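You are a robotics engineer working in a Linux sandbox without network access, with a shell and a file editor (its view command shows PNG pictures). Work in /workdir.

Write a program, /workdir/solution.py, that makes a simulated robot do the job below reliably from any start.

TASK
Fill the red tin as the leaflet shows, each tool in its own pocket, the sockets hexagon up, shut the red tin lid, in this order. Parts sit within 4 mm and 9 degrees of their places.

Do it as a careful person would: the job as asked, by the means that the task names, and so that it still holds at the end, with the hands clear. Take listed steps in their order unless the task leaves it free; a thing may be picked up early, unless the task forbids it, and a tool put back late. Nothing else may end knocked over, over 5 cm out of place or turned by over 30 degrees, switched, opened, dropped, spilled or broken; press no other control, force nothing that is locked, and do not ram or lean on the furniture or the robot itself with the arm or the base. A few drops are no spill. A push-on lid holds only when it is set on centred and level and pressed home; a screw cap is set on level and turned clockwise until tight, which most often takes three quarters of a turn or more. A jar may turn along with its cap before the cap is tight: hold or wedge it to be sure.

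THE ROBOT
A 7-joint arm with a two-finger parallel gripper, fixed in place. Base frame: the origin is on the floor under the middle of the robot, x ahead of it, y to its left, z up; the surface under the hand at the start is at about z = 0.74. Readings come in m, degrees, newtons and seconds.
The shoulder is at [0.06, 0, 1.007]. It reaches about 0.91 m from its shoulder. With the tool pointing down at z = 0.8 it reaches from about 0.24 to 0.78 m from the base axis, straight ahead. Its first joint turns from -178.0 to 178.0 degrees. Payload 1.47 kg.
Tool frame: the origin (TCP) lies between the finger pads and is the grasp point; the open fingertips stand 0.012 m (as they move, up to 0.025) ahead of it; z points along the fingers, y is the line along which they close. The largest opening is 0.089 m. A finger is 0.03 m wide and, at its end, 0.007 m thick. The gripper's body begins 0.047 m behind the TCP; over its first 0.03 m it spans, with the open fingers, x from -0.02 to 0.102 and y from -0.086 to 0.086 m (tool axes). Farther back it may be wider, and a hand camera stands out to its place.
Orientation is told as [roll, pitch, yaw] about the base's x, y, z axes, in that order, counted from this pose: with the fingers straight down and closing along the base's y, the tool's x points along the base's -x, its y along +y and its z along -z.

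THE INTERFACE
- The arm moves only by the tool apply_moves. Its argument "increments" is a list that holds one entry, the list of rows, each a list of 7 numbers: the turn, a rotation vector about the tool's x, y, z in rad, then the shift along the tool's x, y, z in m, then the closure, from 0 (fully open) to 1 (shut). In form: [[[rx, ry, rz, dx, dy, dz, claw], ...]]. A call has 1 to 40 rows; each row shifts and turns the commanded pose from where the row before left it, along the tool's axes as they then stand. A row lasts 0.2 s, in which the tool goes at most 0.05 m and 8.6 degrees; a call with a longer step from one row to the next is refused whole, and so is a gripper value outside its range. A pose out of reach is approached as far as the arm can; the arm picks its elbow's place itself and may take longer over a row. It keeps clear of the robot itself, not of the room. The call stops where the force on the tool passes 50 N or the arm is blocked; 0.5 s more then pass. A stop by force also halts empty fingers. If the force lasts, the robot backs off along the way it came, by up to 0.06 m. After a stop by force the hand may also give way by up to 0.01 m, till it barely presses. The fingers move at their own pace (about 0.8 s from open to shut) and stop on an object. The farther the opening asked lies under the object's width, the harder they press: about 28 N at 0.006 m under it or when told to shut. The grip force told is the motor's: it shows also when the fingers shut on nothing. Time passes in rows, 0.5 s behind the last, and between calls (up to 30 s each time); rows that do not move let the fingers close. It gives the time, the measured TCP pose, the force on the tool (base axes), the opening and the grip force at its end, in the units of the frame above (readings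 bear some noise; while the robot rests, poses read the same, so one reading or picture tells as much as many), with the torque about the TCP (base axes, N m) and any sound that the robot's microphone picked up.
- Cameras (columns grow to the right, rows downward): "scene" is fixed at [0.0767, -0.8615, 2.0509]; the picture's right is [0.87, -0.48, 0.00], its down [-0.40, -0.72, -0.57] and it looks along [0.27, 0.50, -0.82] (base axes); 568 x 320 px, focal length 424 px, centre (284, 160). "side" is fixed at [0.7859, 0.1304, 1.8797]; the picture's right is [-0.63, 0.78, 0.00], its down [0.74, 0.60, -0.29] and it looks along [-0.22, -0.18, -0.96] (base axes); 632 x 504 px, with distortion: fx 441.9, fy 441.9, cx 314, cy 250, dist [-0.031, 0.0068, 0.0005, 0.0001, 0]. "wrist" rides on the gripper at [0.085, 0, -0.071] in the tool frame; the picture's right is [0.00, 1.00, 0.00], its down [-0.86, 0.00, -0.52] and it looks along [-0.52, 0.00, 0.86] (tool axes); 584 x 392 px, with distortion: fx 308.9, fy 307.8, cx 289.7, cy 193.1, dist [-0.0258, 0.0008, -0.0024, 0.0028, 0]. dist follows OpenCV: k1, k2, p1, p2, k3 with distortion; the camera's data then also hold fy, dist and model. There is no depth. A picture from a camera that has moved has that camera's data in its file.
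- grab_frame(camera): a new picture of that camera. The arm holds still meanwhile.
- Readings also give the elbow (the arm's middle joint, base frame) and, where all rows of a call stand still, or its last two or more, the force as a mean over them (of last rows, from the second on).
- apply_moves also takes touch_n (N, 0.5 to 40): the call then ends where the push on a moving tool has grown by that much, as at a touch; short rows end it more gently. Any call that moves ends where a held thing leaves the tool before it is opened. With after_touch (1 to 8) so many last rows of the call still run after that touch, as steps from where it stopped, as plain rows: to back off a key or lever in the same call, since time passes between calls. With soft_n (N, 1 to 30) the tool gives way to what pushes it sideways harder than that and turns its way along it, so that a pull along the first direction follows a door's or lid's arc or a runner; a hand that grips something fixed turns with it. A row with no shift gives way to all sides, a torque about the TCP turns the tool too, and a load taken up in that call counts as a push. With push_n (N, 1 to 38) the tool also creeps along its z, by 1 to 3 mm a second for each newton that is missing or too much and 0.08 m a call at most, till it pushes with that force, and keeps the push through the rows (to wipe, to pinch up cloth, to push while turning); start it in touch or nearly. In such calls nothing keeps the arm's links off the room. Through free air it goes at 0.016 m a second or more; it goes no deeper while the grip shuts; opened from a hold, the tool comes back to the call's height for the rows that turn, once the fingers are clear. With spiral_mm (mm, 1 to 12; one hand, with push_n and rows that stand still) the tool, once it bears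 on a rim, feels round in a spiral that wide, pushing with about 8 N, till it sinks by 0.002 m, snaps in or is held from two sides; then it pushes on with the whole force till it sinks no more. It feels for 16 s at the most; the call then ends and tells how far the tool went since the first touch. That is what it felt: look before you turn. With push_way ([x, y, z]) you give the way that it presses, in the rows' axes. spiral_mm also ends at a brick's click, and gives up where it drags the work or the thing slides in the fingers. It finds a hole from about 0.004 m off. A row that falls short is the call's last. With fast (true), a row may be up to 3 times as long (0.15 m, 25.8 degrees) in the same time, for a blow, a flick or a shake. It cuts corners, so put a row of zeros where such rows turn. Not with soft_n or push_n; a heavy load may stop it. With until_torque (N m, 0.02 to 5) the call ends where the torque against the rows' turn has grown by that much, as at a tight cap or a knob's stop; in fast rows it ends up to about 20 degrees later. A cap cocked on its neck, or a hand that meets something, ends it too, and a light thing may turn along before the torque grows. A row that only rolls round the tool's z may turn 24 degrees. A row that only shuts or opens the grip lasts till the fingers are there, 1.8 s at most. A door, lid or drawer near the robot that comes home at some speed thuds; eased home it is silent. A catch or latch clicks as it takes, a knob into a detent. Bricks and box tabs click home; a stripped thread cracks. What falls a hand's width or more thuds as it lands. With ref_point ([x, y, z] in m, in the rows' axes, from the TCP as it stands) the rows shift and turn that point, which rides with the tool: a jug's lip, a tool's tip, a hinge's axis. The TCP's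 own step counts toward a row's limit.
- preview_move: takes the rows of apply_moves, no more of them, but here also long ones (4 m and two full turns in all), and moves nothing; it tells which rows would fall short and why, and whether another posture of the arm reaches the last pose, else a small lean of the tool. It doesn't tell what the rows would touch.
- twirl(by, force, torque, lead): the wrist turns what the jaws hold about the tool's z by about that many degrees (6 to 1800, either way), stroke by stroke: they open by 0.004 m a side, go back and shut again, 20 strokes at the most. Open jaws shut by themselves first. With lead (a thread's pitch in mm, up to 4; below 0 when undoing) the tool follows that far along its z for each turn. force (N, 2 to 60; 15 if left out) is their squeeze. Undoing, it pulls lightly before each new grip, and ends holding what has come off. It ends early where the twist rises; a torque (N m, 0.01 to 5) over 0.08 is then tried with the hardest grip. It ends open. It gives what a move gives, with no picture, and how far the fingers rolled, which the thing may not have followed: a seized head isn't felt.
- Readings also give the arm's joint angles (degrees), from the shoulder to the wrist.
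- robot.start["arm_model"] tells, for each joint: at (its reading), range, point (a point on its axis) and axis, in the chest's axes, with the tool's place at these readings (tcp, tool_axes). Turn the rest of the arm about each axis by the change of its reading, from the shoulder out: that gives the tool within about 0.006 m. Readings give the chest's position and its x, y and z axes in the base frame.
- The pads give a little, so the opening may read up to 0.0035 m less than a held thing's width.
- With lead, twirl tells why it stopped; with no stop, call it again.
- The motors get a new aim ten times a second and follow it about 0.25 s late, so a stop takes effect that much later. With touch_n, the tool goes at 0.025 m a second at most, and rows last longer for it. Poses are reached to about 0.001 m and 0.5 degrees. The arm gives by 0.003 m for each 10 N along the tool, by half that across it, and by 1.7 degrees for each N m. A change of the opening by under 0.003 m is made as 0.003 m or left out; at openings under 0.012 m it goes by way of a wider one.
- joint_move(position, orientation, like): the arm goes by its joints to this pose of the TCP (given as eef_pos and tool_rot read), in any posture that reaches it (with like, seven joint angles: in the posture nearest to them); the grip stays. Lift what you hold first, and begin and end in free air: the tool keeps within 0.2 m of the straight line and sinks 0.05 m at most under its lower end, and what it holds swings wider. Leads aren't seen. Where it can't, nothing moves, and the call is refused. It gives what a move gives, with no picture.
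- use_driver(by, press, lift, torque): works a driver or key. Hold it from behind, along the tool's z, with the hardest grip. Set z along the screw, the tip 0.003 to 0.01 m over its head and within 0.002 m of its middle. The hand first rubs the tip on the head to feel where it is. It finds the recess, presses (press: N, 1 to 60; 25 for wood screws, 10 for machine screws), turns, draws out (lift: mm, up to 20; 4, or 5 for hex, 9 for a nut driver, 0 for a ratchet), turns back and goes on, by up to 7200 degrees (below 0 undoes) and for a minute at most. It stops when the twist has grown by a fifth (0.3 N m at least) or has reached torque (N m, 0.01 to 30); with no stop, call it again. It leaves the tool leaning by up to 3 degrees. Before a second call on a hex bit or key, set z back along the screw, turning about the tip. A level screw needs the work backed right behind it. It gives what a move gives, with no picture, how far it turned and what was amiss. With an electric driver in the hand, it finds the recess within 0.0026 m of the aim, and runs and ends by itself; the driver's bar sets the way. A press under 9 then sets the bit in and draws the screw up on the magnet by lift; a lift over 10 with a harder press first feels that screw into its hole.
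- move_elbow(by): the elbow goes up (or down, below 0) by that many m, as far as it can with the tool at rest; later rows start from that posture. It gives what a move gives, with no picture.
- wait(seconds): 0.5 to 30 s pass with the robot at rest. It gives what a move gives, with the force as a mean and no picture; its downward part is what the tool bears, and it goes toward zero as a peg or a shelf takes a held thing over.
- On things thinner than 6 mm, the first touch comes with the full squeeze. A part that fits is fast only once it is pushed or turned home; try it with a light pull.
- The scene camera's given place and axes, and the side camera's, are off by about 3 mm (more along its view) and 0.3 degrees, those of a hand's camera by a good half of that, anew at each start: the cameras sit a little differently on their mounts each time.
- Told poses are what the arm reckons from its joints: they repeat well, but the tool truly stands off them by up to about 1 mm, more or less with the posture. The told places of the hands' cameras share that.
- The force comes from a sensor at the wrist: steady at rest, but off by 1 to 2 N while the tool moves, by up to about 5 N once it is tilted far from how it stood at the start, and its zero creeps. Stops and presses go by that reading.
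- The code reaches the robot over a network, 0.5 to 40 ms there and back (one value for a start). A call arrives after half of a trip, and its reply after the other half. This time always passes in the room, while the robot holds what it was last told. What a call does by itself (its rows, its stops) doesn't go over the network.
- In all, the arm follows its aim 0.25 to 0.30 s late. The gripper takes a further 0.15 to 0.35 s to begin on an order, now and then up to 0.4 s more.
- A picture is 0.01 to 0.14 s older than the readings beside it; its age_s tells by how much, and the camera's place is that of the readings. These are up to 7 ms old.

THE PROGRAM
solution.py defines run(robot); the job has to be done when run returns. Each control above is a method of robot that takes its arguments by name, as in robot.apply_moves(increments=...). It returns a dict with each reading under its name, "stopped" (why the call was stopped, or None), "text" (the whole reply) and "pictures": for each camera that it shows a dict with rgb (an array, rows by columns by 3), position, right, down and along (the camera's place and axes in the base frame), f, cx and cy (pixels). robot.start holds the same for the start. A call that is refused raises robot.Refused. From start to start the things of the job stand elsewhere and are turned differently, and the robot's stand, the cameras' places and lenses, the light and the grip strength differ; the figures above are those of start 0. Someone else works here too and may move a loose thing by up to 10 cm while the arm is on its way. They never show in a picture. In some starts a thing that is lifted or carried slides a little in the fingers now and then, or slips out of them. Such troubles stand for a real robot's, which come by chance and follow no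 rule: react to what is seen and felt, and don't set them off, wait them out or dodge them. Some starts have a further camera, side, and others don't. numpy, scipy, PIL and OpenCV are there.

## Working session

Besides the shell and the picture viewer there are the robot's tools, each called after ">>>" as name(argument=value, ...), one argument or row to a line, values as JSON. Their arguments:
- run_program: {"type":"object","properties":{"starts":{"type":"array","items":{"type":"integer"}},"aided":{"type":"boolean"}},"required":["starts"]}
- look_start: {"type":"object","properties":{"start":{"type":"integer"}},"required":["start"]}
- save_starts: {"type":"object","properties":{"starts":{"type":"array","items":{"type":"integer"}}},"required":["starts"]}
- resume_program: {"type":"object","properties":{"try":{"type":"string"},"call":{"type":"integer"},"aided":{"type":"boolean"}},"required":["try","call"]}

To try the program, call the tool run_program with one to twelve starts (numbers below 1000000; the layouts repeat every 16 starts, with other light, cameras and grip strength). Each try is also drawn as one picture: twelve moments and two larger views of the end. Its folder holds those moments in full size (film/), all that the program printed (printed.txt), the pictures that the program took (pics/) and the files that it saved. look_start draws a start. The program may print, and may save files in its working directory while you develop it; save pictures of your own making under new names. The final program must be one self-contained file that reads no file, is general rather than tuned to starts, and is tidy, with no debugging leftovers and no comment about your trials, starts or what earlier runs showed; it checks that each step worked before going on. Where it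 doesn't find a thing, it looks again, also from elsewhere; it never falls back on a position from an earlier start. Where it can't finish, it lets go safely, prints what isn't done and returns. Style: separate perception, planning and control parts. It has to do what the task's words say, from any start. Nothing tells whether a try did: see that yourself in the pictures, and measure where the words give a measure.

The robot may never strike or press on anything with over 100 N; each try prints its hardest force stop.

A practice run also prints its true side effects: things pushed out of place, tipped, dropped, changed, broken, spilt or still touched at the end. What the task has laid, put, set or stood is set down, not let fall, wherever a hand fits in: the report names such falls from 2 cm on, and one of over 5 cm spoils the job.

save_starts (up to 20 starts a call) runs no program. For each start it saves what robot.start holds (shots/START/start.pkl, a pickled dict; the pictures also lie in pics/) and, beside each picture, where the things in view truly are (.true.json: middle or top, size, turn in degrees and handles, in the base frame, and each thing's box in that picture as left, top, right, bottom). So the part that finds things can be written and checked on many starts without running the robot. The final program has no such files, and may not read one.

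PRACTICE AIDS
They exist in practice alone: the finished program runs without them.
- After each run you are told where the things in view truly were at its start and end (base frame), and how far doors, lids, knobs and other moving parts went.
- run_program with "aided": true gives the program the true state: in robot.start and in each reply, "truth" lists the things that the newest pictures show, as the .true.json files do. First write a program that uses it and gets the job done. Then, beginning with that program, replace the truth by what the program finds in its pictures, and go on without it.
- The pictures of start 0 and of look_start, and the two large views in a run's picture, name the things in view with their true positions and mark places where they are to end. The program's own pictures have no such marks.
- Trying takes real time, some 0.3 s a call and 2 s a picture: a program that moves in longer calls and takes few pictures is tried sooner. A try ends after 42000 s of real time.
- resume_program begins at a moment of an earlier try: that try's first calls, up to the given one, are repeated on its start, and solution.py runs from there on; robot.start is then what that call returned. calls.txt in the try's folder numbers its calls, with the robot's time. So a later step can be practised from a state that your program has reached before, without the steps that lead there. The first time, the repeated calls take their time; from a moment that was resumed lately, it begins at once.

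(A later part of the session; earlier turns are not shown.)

```bash
cd /workdir && cat src/p_planning.py
```

```text
# ======================================================================================
# Planning: reach, clearance, grips and routes
# ======================================================================================

SHOULDER = np.array([0.06, 0.0, 1.007])
UPPER_ARM, FOREARM = np.array([0.0525, 0.293]), np.array([0.0775, 0.3425])     # offset, length
WRIST_OFFSET, WRIST_LENGTH, LONGEST_SPAN = 0.076, 0.247, 0.640
TRAVEL_W = 26 * MM          # hand and load travel above this level, over all that stands on the board
PICK_ROOM, RELEASE_ROOM = 12 * MM, 4 * MM      # how much wider than a part the fingers open
# How much wider than a part the fingers open, and how far askew they stand to it: from plain to awkward.
PICK_STYLES = ((PICK_ROOM, 0), (6 * MM, 0), (9 * MM, 7), (12 * MM, 14), (18 * MM, 25), (4 * MM, 0), (5 * MM, 7))
APPROACH, LIFT, ABOVE = 32 * MM, 30 * MM, 20 * MM      # straight stretches before and after a grip, and before a release
HOVER = 5 * MM              # the fingertips come in this high over a part that they are to drag


def posture(tools, spare=0.0):
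    """For each tool pose: the joint angles with the elbow up, the wrist's place, and whether the arm gets there.

    `spare` keeps that many degrees more from the postures in which the arm would swing its elbow aside.
    """
    p, R = np.array([t.p for t in tools]), np.array([t.R for t in tools])
    x, z = R[..., 0], R[..., 2]
    hub = p - WRIST_LENGTH * z - SHOULDER
    upper, fore, forearm = np.linalg.norm(UPPER_ARM), np.linalg.norm(FOREARM), unit(hub)
    for _ in range(6):
        side = unit(forearm - dot(forearm, z)[:, None] * z)
        wrist = hub - WRIST_OFFSET * side
        span, bearing = np.linalg.norm(wrist, axis=1), np.arctan2(wrist[:, 1], wrist[:, 0])
        lean = np.arccos(wrist[:, 2] / span)
        shoulder = lean - np.arccos(np.clip((upper ** 2 + span ** 2 - fore ** 2) / (2 * upper * span), -1, 1))
        slope = lean + np.arccos(np.clip((fore ** 2 + span ** 2 - upper ** 2) / (2 * fore * span), -1, 1))
        shoulder, slope = shoulder - np.arctan2(*UPPER_ARM), slope + np.arctan2(*FOREARM)
        forearm = np.column_stack([np.sin(slope) * np.cos(bearing), np.sin(slope) * np.sin(bearing), np.cos(slope)])
    across, bend = level_normal(wrist), unit(np.cross(forearm, z))
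    joints = np.degrees(np.column_stack([
        bearing, shoulder, 0 * span, slope - shoulder,
        np.arctan2(dot(np.cross(across, bend), forearm), dot(across, bend)),
        np.arccos(dot(forearm, z)), np.arctan2(dot(np.cross(side, x), z), dot(side, x))]))
    reached = ((span < LONGEST_SPAN) & (joints[:, 3] < 160 - spare) & (np.abs(joints[:, 4]) < 110 - spare)
               & (joints[:, 5] > 14 + spare) & (np.abs(joints[:, 6]) < 150))
    return joints, wrist + SHOULDER, reached


def yaw_within_limits(tool):
    """The tool's angles, with the yaw counted so that moving between two of them spares the last joint's stop."""
    yaw, pitch, roll = angles_of(tool.R)
    bearing = np.degrees(np.arctan2(tool.p[1], tool.p[0] - SHOULDER[0]))
    return np.array([bearing + (yaw - bearing) % 360, pitch, roll])


def between(start, end, step, degrees=7.0):
    """Poses on the way from start to end, the end included."""
    first, last = yaw_within_limits(start), yaw_within_limits(end)
    count = int(np.ceil(max(np.linalg.norm(end.p - start.p) / step, np.abs(last - first).sum() / degrees, 1)))
    return [Pose(start.p + share * (end.p - start.p), attitude(*(first + share * (last - first))))
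            for share in np.arange(1, count + 1) / count]


def hand_balls(opening):
    """Balls (x, y, z, radius) in the tool's frame that make up the hand."""
    tip, gap = fingertip_reach(opening) / MM, opening / 2 / MM
    finger = [(x, y, 0, 0) for x in np.linspace(-15, 15, 7) for y in (0, 7)]
    finger += [(x, 3.5, back, 3.7) for x in np.linspace(-11.5, 11.5, 5) for back in (4, 9)]
    finger += [(x, 6.5, back, 7) for x in (-8.5, 0, 8.5) for back in (17, 27)]
    finger += [(x, y, back, r) for x in (-6, 6) for y, back, r in ((12, 41, 13), (26, 61, 16))]
    balls = [(x, side * (gap + y), tip - back, r) for x, y, back, r in finger for side in (-1, 1)]
    balls += [(0, side * y, z, r) for side in (-1, 1) for y, z, r in ((gap / 2 + 30, -65, 22), (20, -100, 38))]
    balls += [(-16, 0, -100, 38), (0, 0, -140, 42), (0, 0, -190, 42), (0, 0, -240, 48)]
    balls += [(91, 0, -81, 29), (62, 0, -118, 16)]
    return np.array(balls) * MM


def load_balls(held):
    """Balls in the tool's frame around a held part, whose pose is given in that frame."""
    balls = []
    for solid in part_solids(held):
        length, radius = solid.half[:2]
        inset = max(length - radius / 2, 0)
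        for along in np.linspace(-inset, inset, int(length / 0.008) + 2):
            balls.append([*solid.frame.point((along, 0, 0)), radius])
    return np.array(balls)


class Scene:
    """What the hand has to keep clear of."""

    def __init__(self, tin, parts=(), fittings=(), lid_angle=LID_OPEN):
        self.tin = tin
        (u0, u1, v0, v1), (u, v) = TROUGH, TIN_HALF
        self.floors = [Solid.between(tin, (-1, -1, TABLE_W - 0.1), (1, 1, TABLE_W)), board_solid(tin),
                       Solid.between(tin, (-u, -v, BOARD_W), (u, v, TROUGH_W))]
        self.floors += [Solid.between(tin, (a, c, BOARD_W), (b, d, 0))
                        for a, b, c, d in ((-u, u0, -v, v), (u1, u, -v, v), (-u, u, -v, v0), (-u, u, v1, v))]
        self.floors += [Solid.between(tin, (a, c, BOARD_W), (b, d, RIM_W)) for a, b, c, d in (
            (-u, 2 * MM - u, -v, v), (u - 2 * MM, u, -v, v), (-u, u, -v, 2 * MM - v), (-u, u, v - 2 * MM, v))]
        self.lid, lid, side = lid_solid(tin, lid_angle), lid_frame(tin, lid_angle), v + 4 * MM
        self.floors += [Solid.between(tin, (u - 2 * MM, -v, BOARD_W), (u + 4 * MM, v, RIM_W + 1.5 * MM)),      # the hinge
                        Solid.between(lid, (GROOVE[0], -v, 0), (0, v, LID_DEPTH))]
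        self.tall = [Solid.between(lid, (x0, y0, z0), (x1, y1, LID_DEPTH + 2 * MM)) for x0, x1, y0, y1, z0 in (
            (-LID_LENGTH - 12 * MM, -GROOVE_WIDTH, -side, side, -2 * MM), (-GROOVE_WIDTH, 0, -side, side, GROOVE[2]),
            (-GROOVE_WIDTH, -15 * MM, -side, 3 * MM - v, -2 * MM), (-GROOVE_WIDTH, -15 * MM, v - 3 * MM, side, -2 * MM))]
        self.tall += [leaflet_solid(tin).grown(8 * MM),
                      Solid.between(tin, (-1, WALL_V, -1), (1, 1, 1)), Solid.between(tin, (WALL_U, -1, -1), (1, 1, 1))]
        self.things = [solid.grown(1.5 * MM) for part in parts for solid in part_solids(part)]
        self.things += [fitting.grown(0 if is_rack(fitting) else 1.5 * MM) for fitting in fittings]
        self.travel_level = max([tin.p[2] + TRAVEL_W] + [solid.corners()[:, 2].max() + 2 * MM for solid in self.things])

    @staticmethod
    def gap(solids, tools, balls):
        """The least distance between the solids and the balls carried through these tool poses."""
        centres = np.concatenate([tool.point(balls[:, :3]) for tool in tools])
        radii = np.tile(balls[:, 3], len(tools))
        low, high, least = (centres - radii[:, None]).min(0), (centres + radii[:, None]).max(0), 0.02
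        for solid in solids:
            extent = np.abs(solid.frame.R) @ solid.half + least
            if np.all(solid.frame.p - extent < high) and np.all(solid.frame.p + extent > low):
                least = min(least, (solid.distance(centres) - radii).min())
        return least

    def room(self, tools, opening):
        """The hand's distance from things in these poses, the tall ones counting as nearer; negative if it touches."""
        balls = hand_balls(opening)
        if self.gap(self.floors, tools, balls) < 0.3 * MM:
            return -1.0
        return min(self.gap(self.things, tools, balls), 0.6 * self.gap(self.tall, tools, balls))

    def passable(self, tools, balls):
        _, wrists, reached = posture(tools)
        wrist_balls = np.column_stack([wrists, np.full(len(wrists), 0.06)])
        return (reached.all() and self.gap(self.tall, tools, balls) > 3 * MM
                and self.gap(self.tall + self.things, [Pose(np.zeros(3), np.eye(3))], wrist_balls) > 0)

    def route(self, start, goal, openings, held=None):
        """Waypoints from start to goal for any of these openings: up, across as low as is safe, and down; or None."""
        balls = np.vstack([hand_balls(opening) for opening in openings] + ([load_balls(held)] if held else []))
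        turning = [start] + between(start, Pose(goal.p, goal.R), step=1.0, degrees=15)
        hang = max(-(balls[:, :3] @ tool.R[2] - balls[:, 3]).min() for tool in turning)
        lowest = self.travel_level + hang
        v_start, v_goal = self.tin.local([start.p, goal.p])[:, 1]

        def front(v, attitude_of):
            return Pose(self.tin.point((-0.05, np.clip(v, -0.3, 0.3), 0)), attitude_of.R)

        middle = (v_start + v_goal) / 2
        detours = ([], [front(middle, turning[len(turning) // 2])],
                   [front(v_start, start), front(v_goal, goal)],
                   [front(v_start, start), front(middle, start), front(middle, goal), front(v_goal, goal)])
        for level, detour in product(lowest + np.array([0, 0.02, 0.05, 0.09, 0.13]), detours):
            ends = [Pose(np.r_[t.p[:2], max(t.p[2], level)], t.R) for t in (start, goal)]
            height = max(level, min(start.p[2], goal.p[2]))
            stops = [ends[0]] + [Pose(np.r_[t.p[:2], height], t.R) for t in detour] + [ends[1]]
            way = [tool for a, b in zip(stops, stops[1:]) for tool in between(a, b, 0.015, 10)]
            rises = between(start, ends[0], 0.02)[1:] + between(goal, ends[1], 0.02)
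            if self.passable(way[1:] + rises, balls):
                return stops + [goal]
        return None

    def lookout(self, target, direction, distance, near):
        """A tool pose close to `near` whose camera sees the target from that direction, or None."""
        if not in_groove(self.tin, target) and self.lid.grown(12 * MM).met_by(target, direction[None])[0]:
            return None
        options = [attitude(yaw, pitch) for yaw in range(0, 360, 15) for pitch in (0, 10, 20, 30, 40, 50)]
        tools = [Pose(target + distance * direction - R @ CAMERA_MOUNT, R) for R in options]
        off_centre = angle_between(-direction @ np.array(options), unit(CAMERA_LOOKS + (0.08, 0, 0)))
        swing = np.array([np.abs(yaw_within_limits(t) - yaw_within_limits(near)).sum() for t in tools])
        usable = posture(tools, spare=14)[2] & (off_centre < 24)
        ranked = sorted(np.flatnonzero(usable), key=lambda index: off_centre[index] + swing[index] / 5)
        return next((tools[index] for index in ranked if self.room([tools[index]], FULL_OPENING) > 8 * MM), None)

    def bare_places(self, part, axes):
        """Poses with these axes in which a part would rest elsewhere on bare, level ground in easy reach, the nearest first."""
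        spots = plane_grid(self.tin, (-0.23, 0.2), (-0.48, 0.5), 0.02).reshape(-1, 3)
        spots = spots[np.abs(np.linalg.norm(spots[:, :2] - SHOULDER[:2], axis=1) - 0.48) < 0.11]
        along = np.linspace(-1, 1, 7)[:, None, None] * part.kind.half_length * axes[0] * (1, 1, 0)
        levels = floor_level(self.tin.local(spots + along + 0.035 * circle(8)[:, None, None]))
        spots = spots + np.outer(levels[0, 0], UP)
        room = np.min([solid.distance(spots + along) for solid in self.things + self.tall + [tin_solid(self.tin)]], axis=(0, 1))
        spots, taken = spots[(room > 0.04) & (np.ptp(levels, axis=(0, 1)) == 0)], [part.pose.p]
        for spot in spots[np.argsort(np.linalg.norm(spots - part.pose.p, axis=1))]:
            if len(taken) <= 10 and all(np.linalg.norm(spot - other) > 0.05 for other in taken):
                taken.append(spot)
                yield from (Pose.along(spot + UP * (part.kind.half_length if axis[2] > 0.8 else part.kind.radius), axis) for axis in axes)


@dataclass(frozen=True, eq=False)
class Hold:
    """The tool's pose in a part's frame, and the opening with which it holds the part."""
    tool: Pose
    width: float

    @staticmethod
    def askew(width, slant, along, beyond):
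        """`slant` is 0 for fingers that come along the axis from its upper end, and +-90 from the side.

        The middle of the fingertips lies at `along` on the axis and `beyond` past it.
        """
        sin, cos = np.sin(np.radians(slant)), np.cos(np.radians(slant))
        axes = np.column_stack([(sin, 0, cos), (0, 1, 0), (-cos, 0, sin)])
        return Hold(Pose(np.array([along, 0, np.sign(slant) * beyond]) - fingertip_reach(width) * axes[:, 2], axes), width)


def corner_drop(slant):
    """How far a pad's corner leads its middle when the pad is that much askew."""
    return PAD_HALF * abs(np.sin(np.radians(slant)))


def end_holds(kind, buried, slants=(0, 6, 12, 18), beyonds=(0,)):
    """From above on a standing part, the pads' corners keeping clear of that much of its foot."""
    foot, top = kind.body[0, :2]
    places = [(slant, foot + buried + above + corner_drop(slant), beyond)
              for beyond in beyonds for slant in slants for above in (3 * MM, 5 * MM, 9 * MM)]
    return [Hold.askew(kind.grip_width, side * slant, along, beyond) for slant, along, beyond in places
            if top - along > 0.17 * (top - foot) for side in ((-1, 1) if slant else (1,))]


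def side_holds(kind, places):
    """From above on a lying part, at these places along it and at several depths."""
    depths = (kind.radius - 1.5 * MM,) if kind.upright else (5 * MM, 3.5 * MM, 2.4 * MM)
    holds = []
    for along, depth, lean, side in product(places, depths, (0, -6, 6, -12, 12, -22, 22), (-1, 1)):
        width = 2 * max(radius for start, end, radius in kind.body if start < along + PAD_HALF and end > along - PAD_HALF)
        if depth - corner_drop(lean) > (0 if kind.upright else 1.5 * MM):
            holds.append(Hold.askew(width, side * (90 + lean), along, depth - corner_drop(lean)))
    return holds


def leaning_holds(kind):
    """On a lying socket or bit from either end, the pads' lower corners reaching down to the floor."""
    return [Hold.askew(kind.grip_width, side * (90 - end * lean), kind.body[0, :2].mean() + end * (6 * MM - corner_drop(90 - lean)),
                       kind.radius - 1.2 * MM - corner_drop(lean)) for lean in (14, 28, 42) for end in (1, -1) for side in (-1, 1)]


def lengthwise_holds(kind):
    """From above on a short lying part, with a finger at each of its ends; a socket's broad ends allow shallow ones."""
    width, axes = 2 * kind.half_length, attitude(90)
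    depths = [kind.radius - 1.5 * MM, 3.5 * MM] + ([0, -2.5 * MM, 3.2 * MM - kind.radius] if kind.family == "socket" else [])
    return [Hold(Pose(np.array([0, aside, fingertip_reach(width) - depth]), axes @ turn(UP, yaw)), width) for depth in depths
            for aside in np.array([0, -6, 6, -10, 10, -12.5, 12.5]) * MM for yaw in (0, 180) if width + PICK_ROOM < FULL_OPENING]


def corner_holds(kind):
    """Askew, so that the pads clear the floor both when the part lies and when it stands."""
    slants = (-30, 30, -60, 60, -38, 38, -52, 52) if kind.family == "socket" else (-30, 30)
    return [Hold.askew(kind.grip_width, slant, 2 * MM - kind.half_length + corner_drop(slant),
                       kind.radius - 1.2 * MM - corner_drop(90 - slant)) for slant in slants]


@dataclass(frozen=True)
class Transfer:
    """Where the tool takes a part, where it leaves it, and where the part then is."""
    part: Part
    width: float
    opening: float
    pick: Pose
    place: Pose
    goal: Pose
    to_seat: bool


def tool_options(scene, kind, pose, hold, room_wanted, steepest, twist=0):
    """The workable tool poses for one hold, spun about the part's axis, each with its cost.

    With a twist, the pads stand that much askew to the part and square it up as they close.
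    """
    if abs(pose.x[2]) > 0.8:
        spins = np.arange(0, 360, 15) + angles_of(scene.tin.R @ FINGERS_DOWN)[0]
    else:
        spins = np.add.outer([0, 180], [0] if kind.head else [0, -5, 5, -10, 10, -17, 17, -25, 25]).ravel()
    pivot = np.array([hold.tool.point((0, 0, fingertip_reach(hold.width) - 7 * MM))[0], 0, 0])
    tools = [pose @ Pose(pivot, turn((1, 0, 0), spin) @ turn(UP, askew)) @ hold.tool.moved(-pivot)
             for spin in spins for askew in {twist, -twist}]
    options = []
    for tool, joints, reached in zip(tools, *posture(tools)[::2]):
        lean = angle_between(tool.z, -UP)
        if not reached or lean > steepest or scene.room([tool], hold.width) <= 0:
            continue
        way = [tool] + [tool.moved(share * APPROACH * back) for back in (-tool.z, UP) for share in (0.5, 1)]
        room = scene.room(way, hold.width + room_wanted) if posture(way + [tool.moved(UP * 0.05)])[2].all() else -1
        if room > 0:
            strain = (max(abs(joints[6]) - 110, 0) + max(abs(joints[4]) - 70, 0) + max(30 - joints[5], 0)) / 10
            options.append((tool, lean / 3 + max(12 - room / MM, 0) + strain))
    return options


def find_transfer(scene, start, failed_grips, room, twist, part, holds, goals, steepest):
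    """The best way to bring a part to the first goal that one of the holds can serve; with no goals, to its seat.

    A long tool may be left a few millimetres above its seat where the foam has no room for the fingers.
    """
    kind, to_seat = part.kind, goals is None
    drops = (0, 3 * MM, 5 * MM, 7 * MM) if to_seat and not kind.upright else (0,)
    picks = {hold: tool_options(scene, kind, part.pose, hold, room, steepest, twist) for hold in holds}
    picks = {hold: options for hold, options in picks.items() if options}

    @cache
    def approachable(pick, width):
        return scene.route(start, pick.moved(-pick.z * APPROACH), [width + room]) is not None

    def candidates(hold, goal):
        for drop in drops:
            places = tool_options(scene, kind, goal.moved(UP * drop), hold, RELEASE_ROOM, steepest)
            for pick, pick_cost in picks[hold]:
                tried = sum(abs(pick.y @ grip.y) > 0.85 and pick.z @ grip.z > 0.98 for grip in failed_grips)
                pick_angles = yaw_within_limits(pick)
                for place, place_cost in places:
                    yaw, _, roll = np.abs(pick_angles - angles_at(place))
                    cost = holds.index(hold) / 8 + drop / MM + pick_cost + place_cost + roll / 3 + 15 * tried
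                    yield (cost + yaw / (3 if kind.family == "bit" else 60),
                           Transfer(part, hold.width, hold.width + room, pick, place, goal.moved(UP * drop), to_seat))
            if places:
                return

    angles_at = cache(yaw_within_limits)
    for goal in () if not picks else [scene.tin @ kind.seat] if to_seat else goals:
        ranked = sorted((candidate for hold in picks for candidate in candidates(hold, goal)), key=lambda pair: pair[0])
        for transfer in islice((transfer for _, transfer in ranked if approachable(transfer.pick, transfer.width)), 12):
            held = gripped(kind, transfer.pick.inverse() @ part.pose)
            if scene.route(transfer.pick.moved(UP * LIFT), transfer.place.moved(UP * ABOVE), [transfer.width], held):
                return transfer
    return None


def plan_step(scene, start, part, failed_grips=()):
    """The next transfer for a part: into its seat if that can be done, else to a bare place where it is better off."""
    kind = part.kind
    standing = list(scene.bare_places(part, [UP]))
    lying = list(scene.bare_places(part, [scene.tin.y, -scene.tin.y]))
    loose = end_holds(kind, kind.sink if kind.family == "bit" else 7 * MM, (0, 10, 20, 30, 40), (0, -7 * MM))

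    def can_be_stood(pose):
        return find_transfer(scene, start, (), PICK_ROOM, 0, Part(kind, pose), corner_holds(kind), standing, 65) is not None

    if not kind.upright:
        anywhere = [along for along in kind.grip_at + np.array([0, -10, 10, -20, 20, 30, 40]) * MM
                    if along < (kind.head[0] - kind.head[1] - PAD_HALF if kind.head else kind.half_length)]
        ways = [(part, side_holds(kind, [kind.grip_at]), None, 35), (part, side_holds(kind, anywhere), lying, 45),
                (part, lengthwise_holds(kind), lying, 45)]
    elif not part.fallen:
        ways = [(part, end_holds(kind, kind.sink), None, 40), (part, loose, standing, 45)]
    elif part.pose.x[2] > -0.6:
        lying = list(islice(filter(can_be_stood, lying), 6))
        ways = [(part, corner_holds(kind), standing, 65), (part, side_holds(kind, np.array([0, -8, 8, -14, 14, -20]) * MM), lying, 45),
                (part, leaning_holds(kind), lying, 50), (part, lengthwise_holds(kind), lying, 45)]
        if part.pose.x[2] > 0.6:
            ways.append((part, loose, standing, 45))
    else:
        lying = list(islice((pose for pose in lying if can_be_stood(Pose.along(pose.p, -pose.x))), 6))
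        ways = [(part.reversed(), corner_holds(kind), lying, 65), (part.reversed(), loose, standing, 45)]
    transfers = (find_transfer(scene, start, failed_grips, room, twist, *way)
                 for room, twist in PICK_STYLES if kind.upright or not twist for way in ways)
    return next(filter(None, transfers), None)


def open_pulls(scene, part):
    """Shifts that slide a lying part to where it can be gripped; first those along its axis, since it rolls across it."""
    kind, axis = part.kind, unit(part.pose.x * (1, 1, 0))
    ball = np.array([[*part.pose.p + UP * MM, kind.radius - 1.5 * MM]])
    holds = side_holds(kind, [kind.grip_at])[:2] + lengthwise_holds(kind)[::3]

    def room_after(pull):
        return scene.gap(scene.things + scene.tall, [Pose(pull, np.eye(3))], ball)

    for askew, length in product((0, 25, 50, 80), (0.015, 0.025, 0.05, 0.1)):
        ways = [length * turn(UP, angle) @ axis for angle in {askew, -askew, 180 + askew, 180 - askew}]
        for pull in sorted(ways, key=room_after, reverse=True):
            slide = [Pose(share * pull, np.eye(3)) for share in np.linspace(0.2, 1, 17)]
            end = scene.tin.local(part.pose.p + pull)
            if not in_groove(scene.tin, part.pose.p):
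                end[2] = floor_level(end, TROUGH_W * in_trough(end)) + kind.radius
            rest = Pose.along(scene.tin.point(end), axis)
            if (scene.gap(scene.things + scene.floors + scene.tall, slide, ball) > 0
                    and any(tool_options(scene, kind, rest, hold, PICK_ROOM, 45) for hold in holds)):
                yield pull


def fingertip_poses(spot, leans, yaws):
    """Poses of the closed fingers with their end face, or its lowest edge, on a spot."""
    for (pitch, roll), yaw in product(leans, yaws):
        axes = attitude(yaw, pitch, roll)
        lowest = -np.sign(np.round(axes[2], 3)) * (PAD_HALF, FINGER_END, 0) + (0, 0, fingertip_reach(0))
        for aside in product((0,) if pitch else (0, -11 * MM, 11 * MM), (0,) if roll else (0, -4 * MM, 4 * MM)):
            yield Pose(spot - axes @ (lowest + (*aside, 0)), axes)


def plan_drag(scene, start, part):
    """Where the closed fingertips press on a lying part that cannot be gripped, and the pull that frees it; or None.

    From a groove of the foam, an edge of the fingertips draws it into the trough.
    """
    tin, (first, last, radius) = scene.tin, max(part.kind.body, key=lambda piece: piece[1] - piece[0])
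    top = tin.local(part.pose.point(((first + last) / 2, 0, 0)) + UP * radius)
    if top[2] < floor_level(top) + 1.5 * MM and not in_trough(top):
        way = TROUGH[2:].mean() - top[1]
        pulls, top = [tin.y * way], (top[0], top[1] + np.sign(way) * 9 * MM, 1 * MM)
        leans, yaws = product([0], (35, -35, 25, -25, 15, -15)), (90, 270)
    else:
        pulls = open_pulls(scene, part)
        leans, yaws = sorted(product((0, 20, -20, 35, 55), (0, 20, -20, 45, -45)), key=np.linalg.norm), range(0, 360, 15)
    tools = list(fingertip_poses(tin.point(top), leans, angles_of(tin.R @ FINGERS_DOWN)[0] + np.array(yaws)))
    tools = [tool for tool, reached in zip(tools, posture(tools)[2]) if reached and scene.room([tool], 0) > 0]
    for pull in pulls if tools else ():
        for clearance, tool in product((2 * MM, 0), tools):
            way = [tool.moved(share * pull + back) for share in np.linspace(0, 1, 9)
                   for back in (0, UP * HOVER - tool.z * APPROACH / 2, UP * HOVER - tool.z * APPROACH)]
            if scene.room(way, 0) > clearance and posture(way)[2].all() and scene.route(start, way[2], [0]):
                return tool, pull
    return None


def gripped(kind, pose):
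    """A part, given in the tool's frame, once the closing fingers have squared it up between them."""
    axis = pose.x * ((0, 1, 0) if abs(pose.x[1]) > 0.8 else (1, 0, 1))
    return Part(kind, Pose.along(pose.p * (1, 0, 1), axis))


def refuges(scene, tool, part, opening):
    """Tool poses, turned as now, that would set the held part on bare ground."""
    for goal in scene.bare_places(part, [UP if part.standing else part.pose.x]):
        place = tool.moved(goal.p - part.pose.p)
        if scene.route(tool, place.moved(UP * ABOVE), [opening], Part(part.kind, tool.inverse() @ part.pose)):
            yield place


def search_offsets(kind, seat):
    """Where to try for a pocket, one after the other: a spiral for round pockets, mostly along for long ones."""
    if kind.upright:
        return [0.5 * MM * np.sqrt(count) * turn(UP, 137.5 * count)[:, 0] for count in range(22)]
    steps = [*product((0, 0.8, -0.8), (0, 0.8, -0.8)), *product((1.6, -1.6, 2.5, -2.5, 3.5, -3.5), [0])]
    return [(along * seat.x + across * seat.y) * MM for along, across in steps]


def sight_lines(ahead, bearings, slope=0.65):
    """Directions to look from, in order of preference: at these bearings from a level direction, then steeper ones."""
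    sides = [turn(UP, bearing) @ ahead for bearing in bearings]
    return [unit(UP + lean * side) for lean in (slope, slope / 2) for side in sides] + [UP]


def lid_swing(tin, start, end):
    """Tool poses that swing the lid by its tab, with one clear of it at either end, or None.

    The tab is held in that corner of the pads which points along the lid half way through the swing.
    """
    middle = (start + end) / 2
    pad_x, best_pitch = (-10.5 * MM, 129 - middle) if middle > 70 else (12 * MM, 43 - middle)
    steps = [(start, 0.03)] + [(angle, 0) for angle in np.linspace(start, end, int(abs(start - end) / 2.5) + 2)] + [(end, 0.03)]
    for more in (0, -6, 6, -12, 12):
        axes = tin.R @ attitude(180, best_pitch + more)
        tools = [Pose(lid_frame(tin, angle).point(TAB - (out, 0, 0)) - axes @ (pad_x, 0, 21 * MM), axes) for angle, out in steps]
        if posture(tools)[2].all():
            return tools
    return None
```

```bash
cd /workdir && cat src/s_job.py
```

```text
# ======================================================================================
# Control: the job
# ======================================================================================

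HOME = Pose(np.array([0.52, 0.0, 1.12]), attitude(180, 20))
STEPS_PER_TOOL = 12
TOUCH = 3.0
# Camera places over the tin, with the tool's yaw and pitch, that tell the camera's mount from the tin's place.
CALIBRATION_VIEWS = (((0, 0, 0.22), 180, 15), ((-0.015, -0.14, 0.18), 90, 0), ((-0.015, -0.02, 0.18), 90, 0),
                     ((-0.015, 0.04, 0.18), 270, 0), ((-0.015, 0.16, 0.18), 270, 0))
SURVEY_PLACES = [(0.14, 0.24), (0.14, 0.42), (-0.03, 0.44), (-0.03, 0.22), (0.04, 0.07), (0.04, -0.07), (-0.03, -0.22),
                 (-0.03, -0.44), (0.14, -0.24), (0.14, -0.42)] + [(-0.2, v) for v in (-0.44, -0.22, 0, 0.22, 0.44)]


class Job:
    """Keeps track of where the tools are and brings them into the tin one by one."""

    def __init__(self, robot):
        self.arm = Arm(robot)
        self.bench = None
        self.loose, self.seated = [], set()
        self.held = None            # the part between the fingers, in the tool's frame
        self.vain_surveys = 0

    @property
    def tin(self):
        return self.bench.tin

    @property
    def missing(self):
        return [kind for kind in LEAFLET_ORDER if kind not in self.seated]

    def parts(self, but=None):
        """All tools whose places are known, but for one sighting or seated kind."""
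        seated = [Part(kind, self.tin @ kind.seat) for kind in LEAFLET_ORDER if kind in self.seated and kind is not but]
        return [sighting.part for sighting in self.loose if sighting is not but] + seated

    def scene(self, but=None, lid_angle=LID_OPEN):
        return Scene(self.tin, self.parts(but), self.bench.fittings, lid_angle)

    # ---------------------------------------------------------------------- moving about

    def go(self, goal, scene=None, opening=None):
        """Travel to a tool pose, the empty fingers opening as given on the way."""
        arm, scene = self.arm, scene or self.scene()
        final = arm.opening if opening is None else opening
        if self.held is None and 25 < arm.swivel < 70:
            arm.raise_elbow()
        way = scene.route(arm.aim, goal, {arm.opening, final}, self.held)
        if self.held is None and (way is None or arm.swivel > 35):
            arm.travel(scene.route(arm.aim, HOME, [arm.opening]) or [arm.aim.moved(UP * 0.12)])
            arm.unwind(HOME)
            way = scene.route(HOME, goal, [final])
        if way is None:
            raise Setback("there is no clear way for the arm")
        arm.travel(way, opening=opening)

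    def look_at(self, target, directions, distance, count=1):
        """So many views of a place, from the first directions that the camera can get to and that lie well apart."""
        views, taken, scene = [], [], self.scene()
        for direction in directions:
            if len(views) < count and all(angle_between(direction, other) > 17 for other in taken):
                tool = scene.lookout(target, direction, distance, self.arm.aim)
                if tool is not None:
                    with suppress(Setback):
                        self.go(tool, scene, FULL_OPENING)
                        views.append(self.arm.look())
                        taken.append(direction)
        return views

    def look_closely(self, sighting):
        """Views from round a standing part, or across and along a lying one; from new sides after a failed grip."""
        part, anew = sighting.part, turn(UP, 20 * len(sighting.failed_grips))
        if part.standing:
            directions = sight_lines(anew @ self.tin.x, (100, 180, -100, 45, -45, 140, -140, 0))
            return self.look_at(part.pose.p + UP * 0.01, directions, 0.165, 3)
        directions = sight_lines(anew @ part.pose.y, (0, 90, 180, 270, 45, 135, 225, 315))
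        return self.look_at(part.pose.p, directions, 0.21 if part.kind.half_length > 0.05 else 0.165, 4)

    def look_into_tin(self, place, distance):
        return self.look_at(self.tin.point(place), sight_lines(self.tin.x, (-140, 70, 140, -70, 180), 0.6), distance, 2)

    # ---------------------------------------------------------------------- finding things

    def get_bearings(self):
        """Find the tin, and measure its place together with the hand camera's mount."""
        arm = self.arm
        arm.set_opening(FULL_OPENING)
        for shift in ((0, 0, 0), (0, -0.15, 0), (0, 0.15, 0), (-0.08, -0.3, 0), (-0.08, 0.3, 0), (0.04, 0, -0.06)):
            arm.unwind(HOME.moved(shift))
            tin = find_tin(arm.look())
            if tin is None:
                continue
            self.bench, views = Bench(tin), []
            for camera, yaw, pitch in CALIBRATION_VIEWS:
                axes = tin.R @ attitude(yaw, pitch)
                with suppress(Setback):
                    self.go(Pose(tin.point(camera) - axes @ CAMERA_MOUNT, axes))
                    views.append(arm.look())
            _, tin, misfit = calibrate(views, tin)
            if misfit < 0.6:
                self.bench = Bench(tin)
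                arm.mount, tin, _ = calibrate(views, tin, self.feel_foam())
                self.bench = Bench(tin, tints=foam_tints([View(v.picture, v.opening, arm.mount) for v in views], tin))
                return
        raise Setback("the tin was not found")

    def feel_foam(self):
        """The foam's height by touch, or None if nothing is felt about where it was seen."""
        spot = Pose(self.tin.point((0, -0.045, fingertip_reach(0))), self.tin.R @ attitude(270))
        self.go(spot.moved(UP * 0.03), opening=0)
        self.arm.shift(-UP * 0.02)
        left = self.arm.feel(spot.moved(-UP * 6 * MM), TOUCH, 2 * MM)
        height = self.arm.pose.p[2] - fingertip_reach(0)
        self.arm.shift(UP * 0.04)
        return height if 0 < left < 12 * MM else None

    def follow_tin(self):
        """The tin's frame as it is seen from here. If the tin has been nudged, that is its place from now on."""
        marks = [index for index, colour in enumerate([None] * len(SOCKETS) + list(RING_TABLE))
                 if all(other.colour != colour for other in self.seated)]
        seen = relocate_tin(self.arm.look(), self.tin, marks)
        if np.linalg.norm((seen.p - self.tin.p)[:2]) > 1.6 * MM:
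            self.bench = replace(self.bench, tin=Pose(np.r_[seen.p[:2], self.tin.p[2]], seen.R))
        return seen

    def survey(self):
        """Look over the whole table for tools that are not accounted for; each time from other places."""
        offset = 0.06 * circle(3)[self.vain_surveys % 3] * (self.vain_surveys > 0)
        height = 0.3 - 0.03 * self.vain_surveys
        directions = [UP] + sight_lines(-self.tin.x, (0, 60, -60), 0.3)
        views = [view for u, v in SURVEY_PLACES
                 for view in self.look_at(self.tin.point((u, v, TABLE_W)) + offset, directions, height)]
        if not self.bench.fittings:
            self.bench = replace(self.bench, wood=wood_tone(views, self.tin))
            self.bench = replace(self.bench, fittings=find_fittings([Evidence(view, self.bench) for view in views], self.tin))
        found = find_parts(views, self.bench, WORK_AREA, self.missing, self.parts())
        self.loose += [Sighting(match.part) for match in found]

    def study(self, sighting):
        """Replace a sighting by what a close look shows there."""
        views = self.look_closely(sighting)
        self.loose.remove(sighting)
        closer = study(views, self.bench, sighting.part.pose.p, self.missing, self.parts()) if views else None
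        if closer:
            self.loose.append(replace(closer, failed_grips=sighting.failed_grips))

    def study_all(self, wanted):
        for sighting in sorted(self.loose, key=lambda s: s.part.pose.p[1]):
            if wanted(sighting.part) and not sighting.studied:
                self.study(sighting)

    def take_stock(self, kind):
        """The missing kinds that this one could be mistaken for, and close sightings of them."""
        def alike(other):
            return other is kind or (kind.upright and other.family == kind.family)

        kinds, surveyed = list(filter(alike, self.missing)), False
        while True:
            self.study_all(lambda part: alike(part.kind))
            sightings = [sighting for sighting in self.loose if alike(sighting.part.kind)]
            if len([s for s in sightings if len(s.failed_grips) < 4]) >= len(kinds):
                self.vain_surveys = 0
                return kinds, sightings
            self.vain_surveys += surveyed
            if self.vain_surveys >= 4:
                return kinds, sightings
            if self.vain_surveys == 1:
                self.study_all(lambda part: True)       # it may have been taken for a tool of another family
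            if self.vain_surveys == 2:
                self.loose = [s for s in self.loose if s.given_up]
            self.survey()
            surveyed = True

    # ---------------------------------------------------------------------- handling a tool

    def pick_up(self, sighting, transfer):
        """Take the part; False if the last look before the grip gives reason to think again."""
        arm, seen_at = self.arm, sighting.part.pose.p
        self.go(transfer.pick.moved(-transfer.pick.z * APPROACH), self.scene(sighting), transfer.opening)
        if not confirm(arm.look(), self.bench, sighting, self.parts(sighting)):
            raise Setback("the tool is no longer where it was seen")
        if transfer.to_seat and self.choose(transfer.part.kind) is not sighting:
            return False
        shift = sighting.part.pose.p - seen_at
        if arm.feel(transfer.pick.moved(shift), TOUCH, 4 * MM) > 2.5 * MM:
            raise Setback("the fingers met something on their way to the tool")
        if transfer.part.kind.family == "bit" and not transfer.part.standing:
            self.skim_ground()
        arm.set_opening(0)
        slack = 1.5 * MM if transfer.to_seat else 0.55 * transfer.width if in_groove(self.tin, seen_at) else 4 * MM
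        if abs(arm.opening - transfer.width) > slack:
            arm.set_opening(transfer.opening)
            raise Setback("the fingers did not close on the tool as they should")
        self.held = gripped(transfer.part.kind, arm.pose.inverse() @ transfer.part.pose.moved(shift))
        self.loose.remove(sighting)
        arm.shift(UP * LIFT)
        return True

    def skim_ground(self):
        """Bring the fingertips right down to the ground, so that they get under a thin part's middle."""
        planned = self.arm.aim
        if not self.arm.feel(planned.moved(-UP * 5 * MM), TOUCH, 1.5 * MM):
            self.arm.travel([planned])

    def draw_out(self, sighting):
        """Press the closed fingertips on a lying part and draw it into the open. False if there is no way to."""
        arm, part = self.arm, sighting.part
        drag = plan_drag(self.scene(sighting), HOME, part)
        if drag is None:
            return False
        touch, pull = drag
        with suppress(Setback):
            self.go(touch.moved(UP * HOVER - touch.z * APPROACH), opening=0)
            if arm.feel(touch.moved(UP * HOVER), TOUCH, 4 * MM) < 2 * MM:
                stages = int(np.linalg.norm(pull) / (10 * MM)) + 1
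                for _ in range(stages):
                    arm.feel(Pose(np.r_[arm.aim.p[:2], touch.p[2] - 10 * MM], touch.R), TOUCH, 1.5 * MM)
                    arm.shift(-UP * 1.5 * MM)
                    arm.feel(arm.aim.moved(pull / stages), 15, 4 * MM)
                    arm.shift(UP * 2.5 * MM)
                part = Part(part.kind, part.pose.moved((arm.pose.p - touch.p) * (0.85, 0.85, 0)))
            arm.shift(UP * HOVER - touch.z * APPROACH)
        self.loose.remove(sighting)
        self.loose.append(Sighting(part))
        return True

    def lower(self, tool, step=2.5 * MM):
        """Lower the load until it or a finger is borne; returns how far that is above the given pose."""
        self.arm.feel(tool.moved(-UP * 5 * MM), TOUCH, step)
        if self.arm.opening < 3 * MM:
            raise Setback("the tool slipped out of the fingers")
        return self.arm.pose.p[2] - tool.p[2]

    def release(self):
        part, self.held = Part(self.held.kind, self.arm.pose @ self.held.pose), None
        self.arm.set_opening(self.arm.opening + RELEASE_ROOM)
        self.arm.shift(UP * 0.035)
        return part

    def set_down(self, place):
        """Set the load down on bare ground; it will be looked at afresh."""
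        self.go(place.moved(UP * ABOVE))
        self.arm.shift(UP * (8 * MM - ABOVE))
        self.lower(place, 2 * MM)
        self.loose.append(Sighting(self.release()))

    def insert(self, transfer):
        """Put the load into its pocket, feeling round for it if need be, and let go."""
        arm, kind = self.arm, self.held.kind
        self.go(transfer.place.moved(UP * ABOVE))
        depth = kind.sink - (transfer.goal.p - self.tin.point(kind.seat.p))[2]
        in_tin = self.tin.inverse() @ transfer.goal
        goal = self.follow_tin() @ in_tin
        place = transfer.place.moved(goal.p - (transfer.place @ self.held.pose).p)
        for offset in search_offsets(kind, goal):
            arm.travel([place.moved(offset + UP * (depth + 4 * MM))], 0.012)
            short = self.lower(place.moved(offset))
            entered = short < depth - 3 * MM
            if entered and short > 2 * MM:
                arm.feel(place.moved(offset), 12, 2 * MM)       # a firmer push centres it
                if not kind.upright:                            # a long tool may be in with one end only
                    arm.shift(UP * 4 * MM)
                    entered = self.lower(place.moved(offset)) < 2 * MM
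            if entered:
                self.release()
                return
        arm.shift(UP * LIFT)
        raise Setback("the tool does not go into its pocket")

    def check_seat(self, kind):
        """Look into a pocket and note whether its tool is there."""
        views = self.look_into_tin(kind.seat.p, 0.21 if kind.half_length > 0.05 else 0.18)
        self.seated.discard(kind)
        if views and in_its_seat(views, self.bench, kind, self.parts()):
            self.seated.add(kind)
        return kind in self.seated

    def let_go(self):
        """After a setback: set down what is still held, on bare ground if it can be, and lift the hand clear."""
        arm = self.arm
        if self.held is not None and arm.opening > 3 * MM:
            with suppress(Setback):
                part = Part(self.held.kind, arm.pose @ self.held.pose)
                place = next(iter(refuges(self.scene(), arm.aim, part, arm.opening)), None)
                if place is not None:
                    self.set_down(place)
        if self.held is not None and arm.opening > 3 * MM:
            with suppress(Setback):
                self.lower(Pose(np.r_[arm.aim.p[:2], self.tin.p[2] + TABLE_W], arm.aim.R))
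                self.loose.append(Sighting(self.release()))
        if self.held is not None:
            self.loose, self.held = [], None        # what fell may have knocked others over: all are sought anew
        with suppress(Setback):
            arm.shift(UP * max(self.tin.p[2] + 0.07 - arm.aim.p[2], 0))

    def choose(self, kind):
        """The sighting to handle next for the sake of this kind. Fallen sockets are stood up before any is sized."""
        kinds, sightings = self.take_stock(kind)
        fallen = [s for s in sightings if kind.family == "socket" and s.part.fallen and not s.given_up]
        return fallen[0] if fallen else identify(sightings, kinds, self.bench).get(kind)

    def carry_out(self, sighting, transfer):
        """Make one transfer; True if the part may now be in its pocket."""
        try:
            if not self.pick_up(sighting, transfer):
                return False
            if transfer.to_seat:
                self.insert(transfer)
            else:
                self.set_down(transfer.place)
            return transfer.to_seat
        except Setback:
            sighting.studied = False
            sighting.failed_grips.append(transfer.pick)
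            lost_at_seat = self.held is not None and np.linalg.norm(self.arm.pose.p - transfer.place.p) < 0.05
            self.let_go()
            return lost_at_seat and transfer.to_seat

    def put_away(self, kind):
        """Bring one tool into its pocket, by way of as many other moves as that takes."""
        for sighting in self.loose:
            sighting.out_of_reach = False
        for _ in range(STEPS_PER_TOOL):
            sighting = self.choose(kind)
            if sighting is None or sighting.given_up:
                return
            part = sighting.part if sighting.part.fallen else Part(kind, sighting.part.pose)
            if part.kind is kind and part.at_home(self.tin):
                self.loose.remove(sighting)
                self.seated.add(kind)
                return
            self.study_all(lambda other: np.linalg.norm(other.pose.p - part.pose.p) < 0.05 and other.kind.upright)
            transfer = plan_step(self.scene(sighting), HOME, part, sighting.failed_grips)
            if not part.standing and (transfer is None or len(sighting.failed_grips) == 2) and self.draw_out(sighting):
                continue
            sighting.out_of_reach = transfer is None
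            if transfer and self.carry_out(sighting, transfer) and self.check_seat(kind):
                return

    def fill(self):
        """Go through the leaflet's steps, then over the tin, and make up for what is amiss."""
        for _ in range(2):
            for step in LEAFLET_STEPS:
                for kind in step * 2:       # what was hemmed in at first may be free once the others have gone
                    if kind not in self.seated:
                        self.put_away(kind)
            self.check_tin()
            if not self.missing:
                return
            self.loose, self.vain_surveys = [], 0

    def check_tin(self):
        """Look over the whole tin, and more closely into each pocket that does not seem to hold its tool."""
        for middle in (-0.08, 0.08):
            views = self.look_into_tin((0, middle, 0), 0.23)
            for kind in LEAFLET_ORDER:
                if (kind.seat.p[1] > 0) == (middle > 0):
                    if kind not in self.seated or not views or not in_its_seat(views, self.bench, kind, self.parts(kind)):
                        self.check_seat(kind)
```

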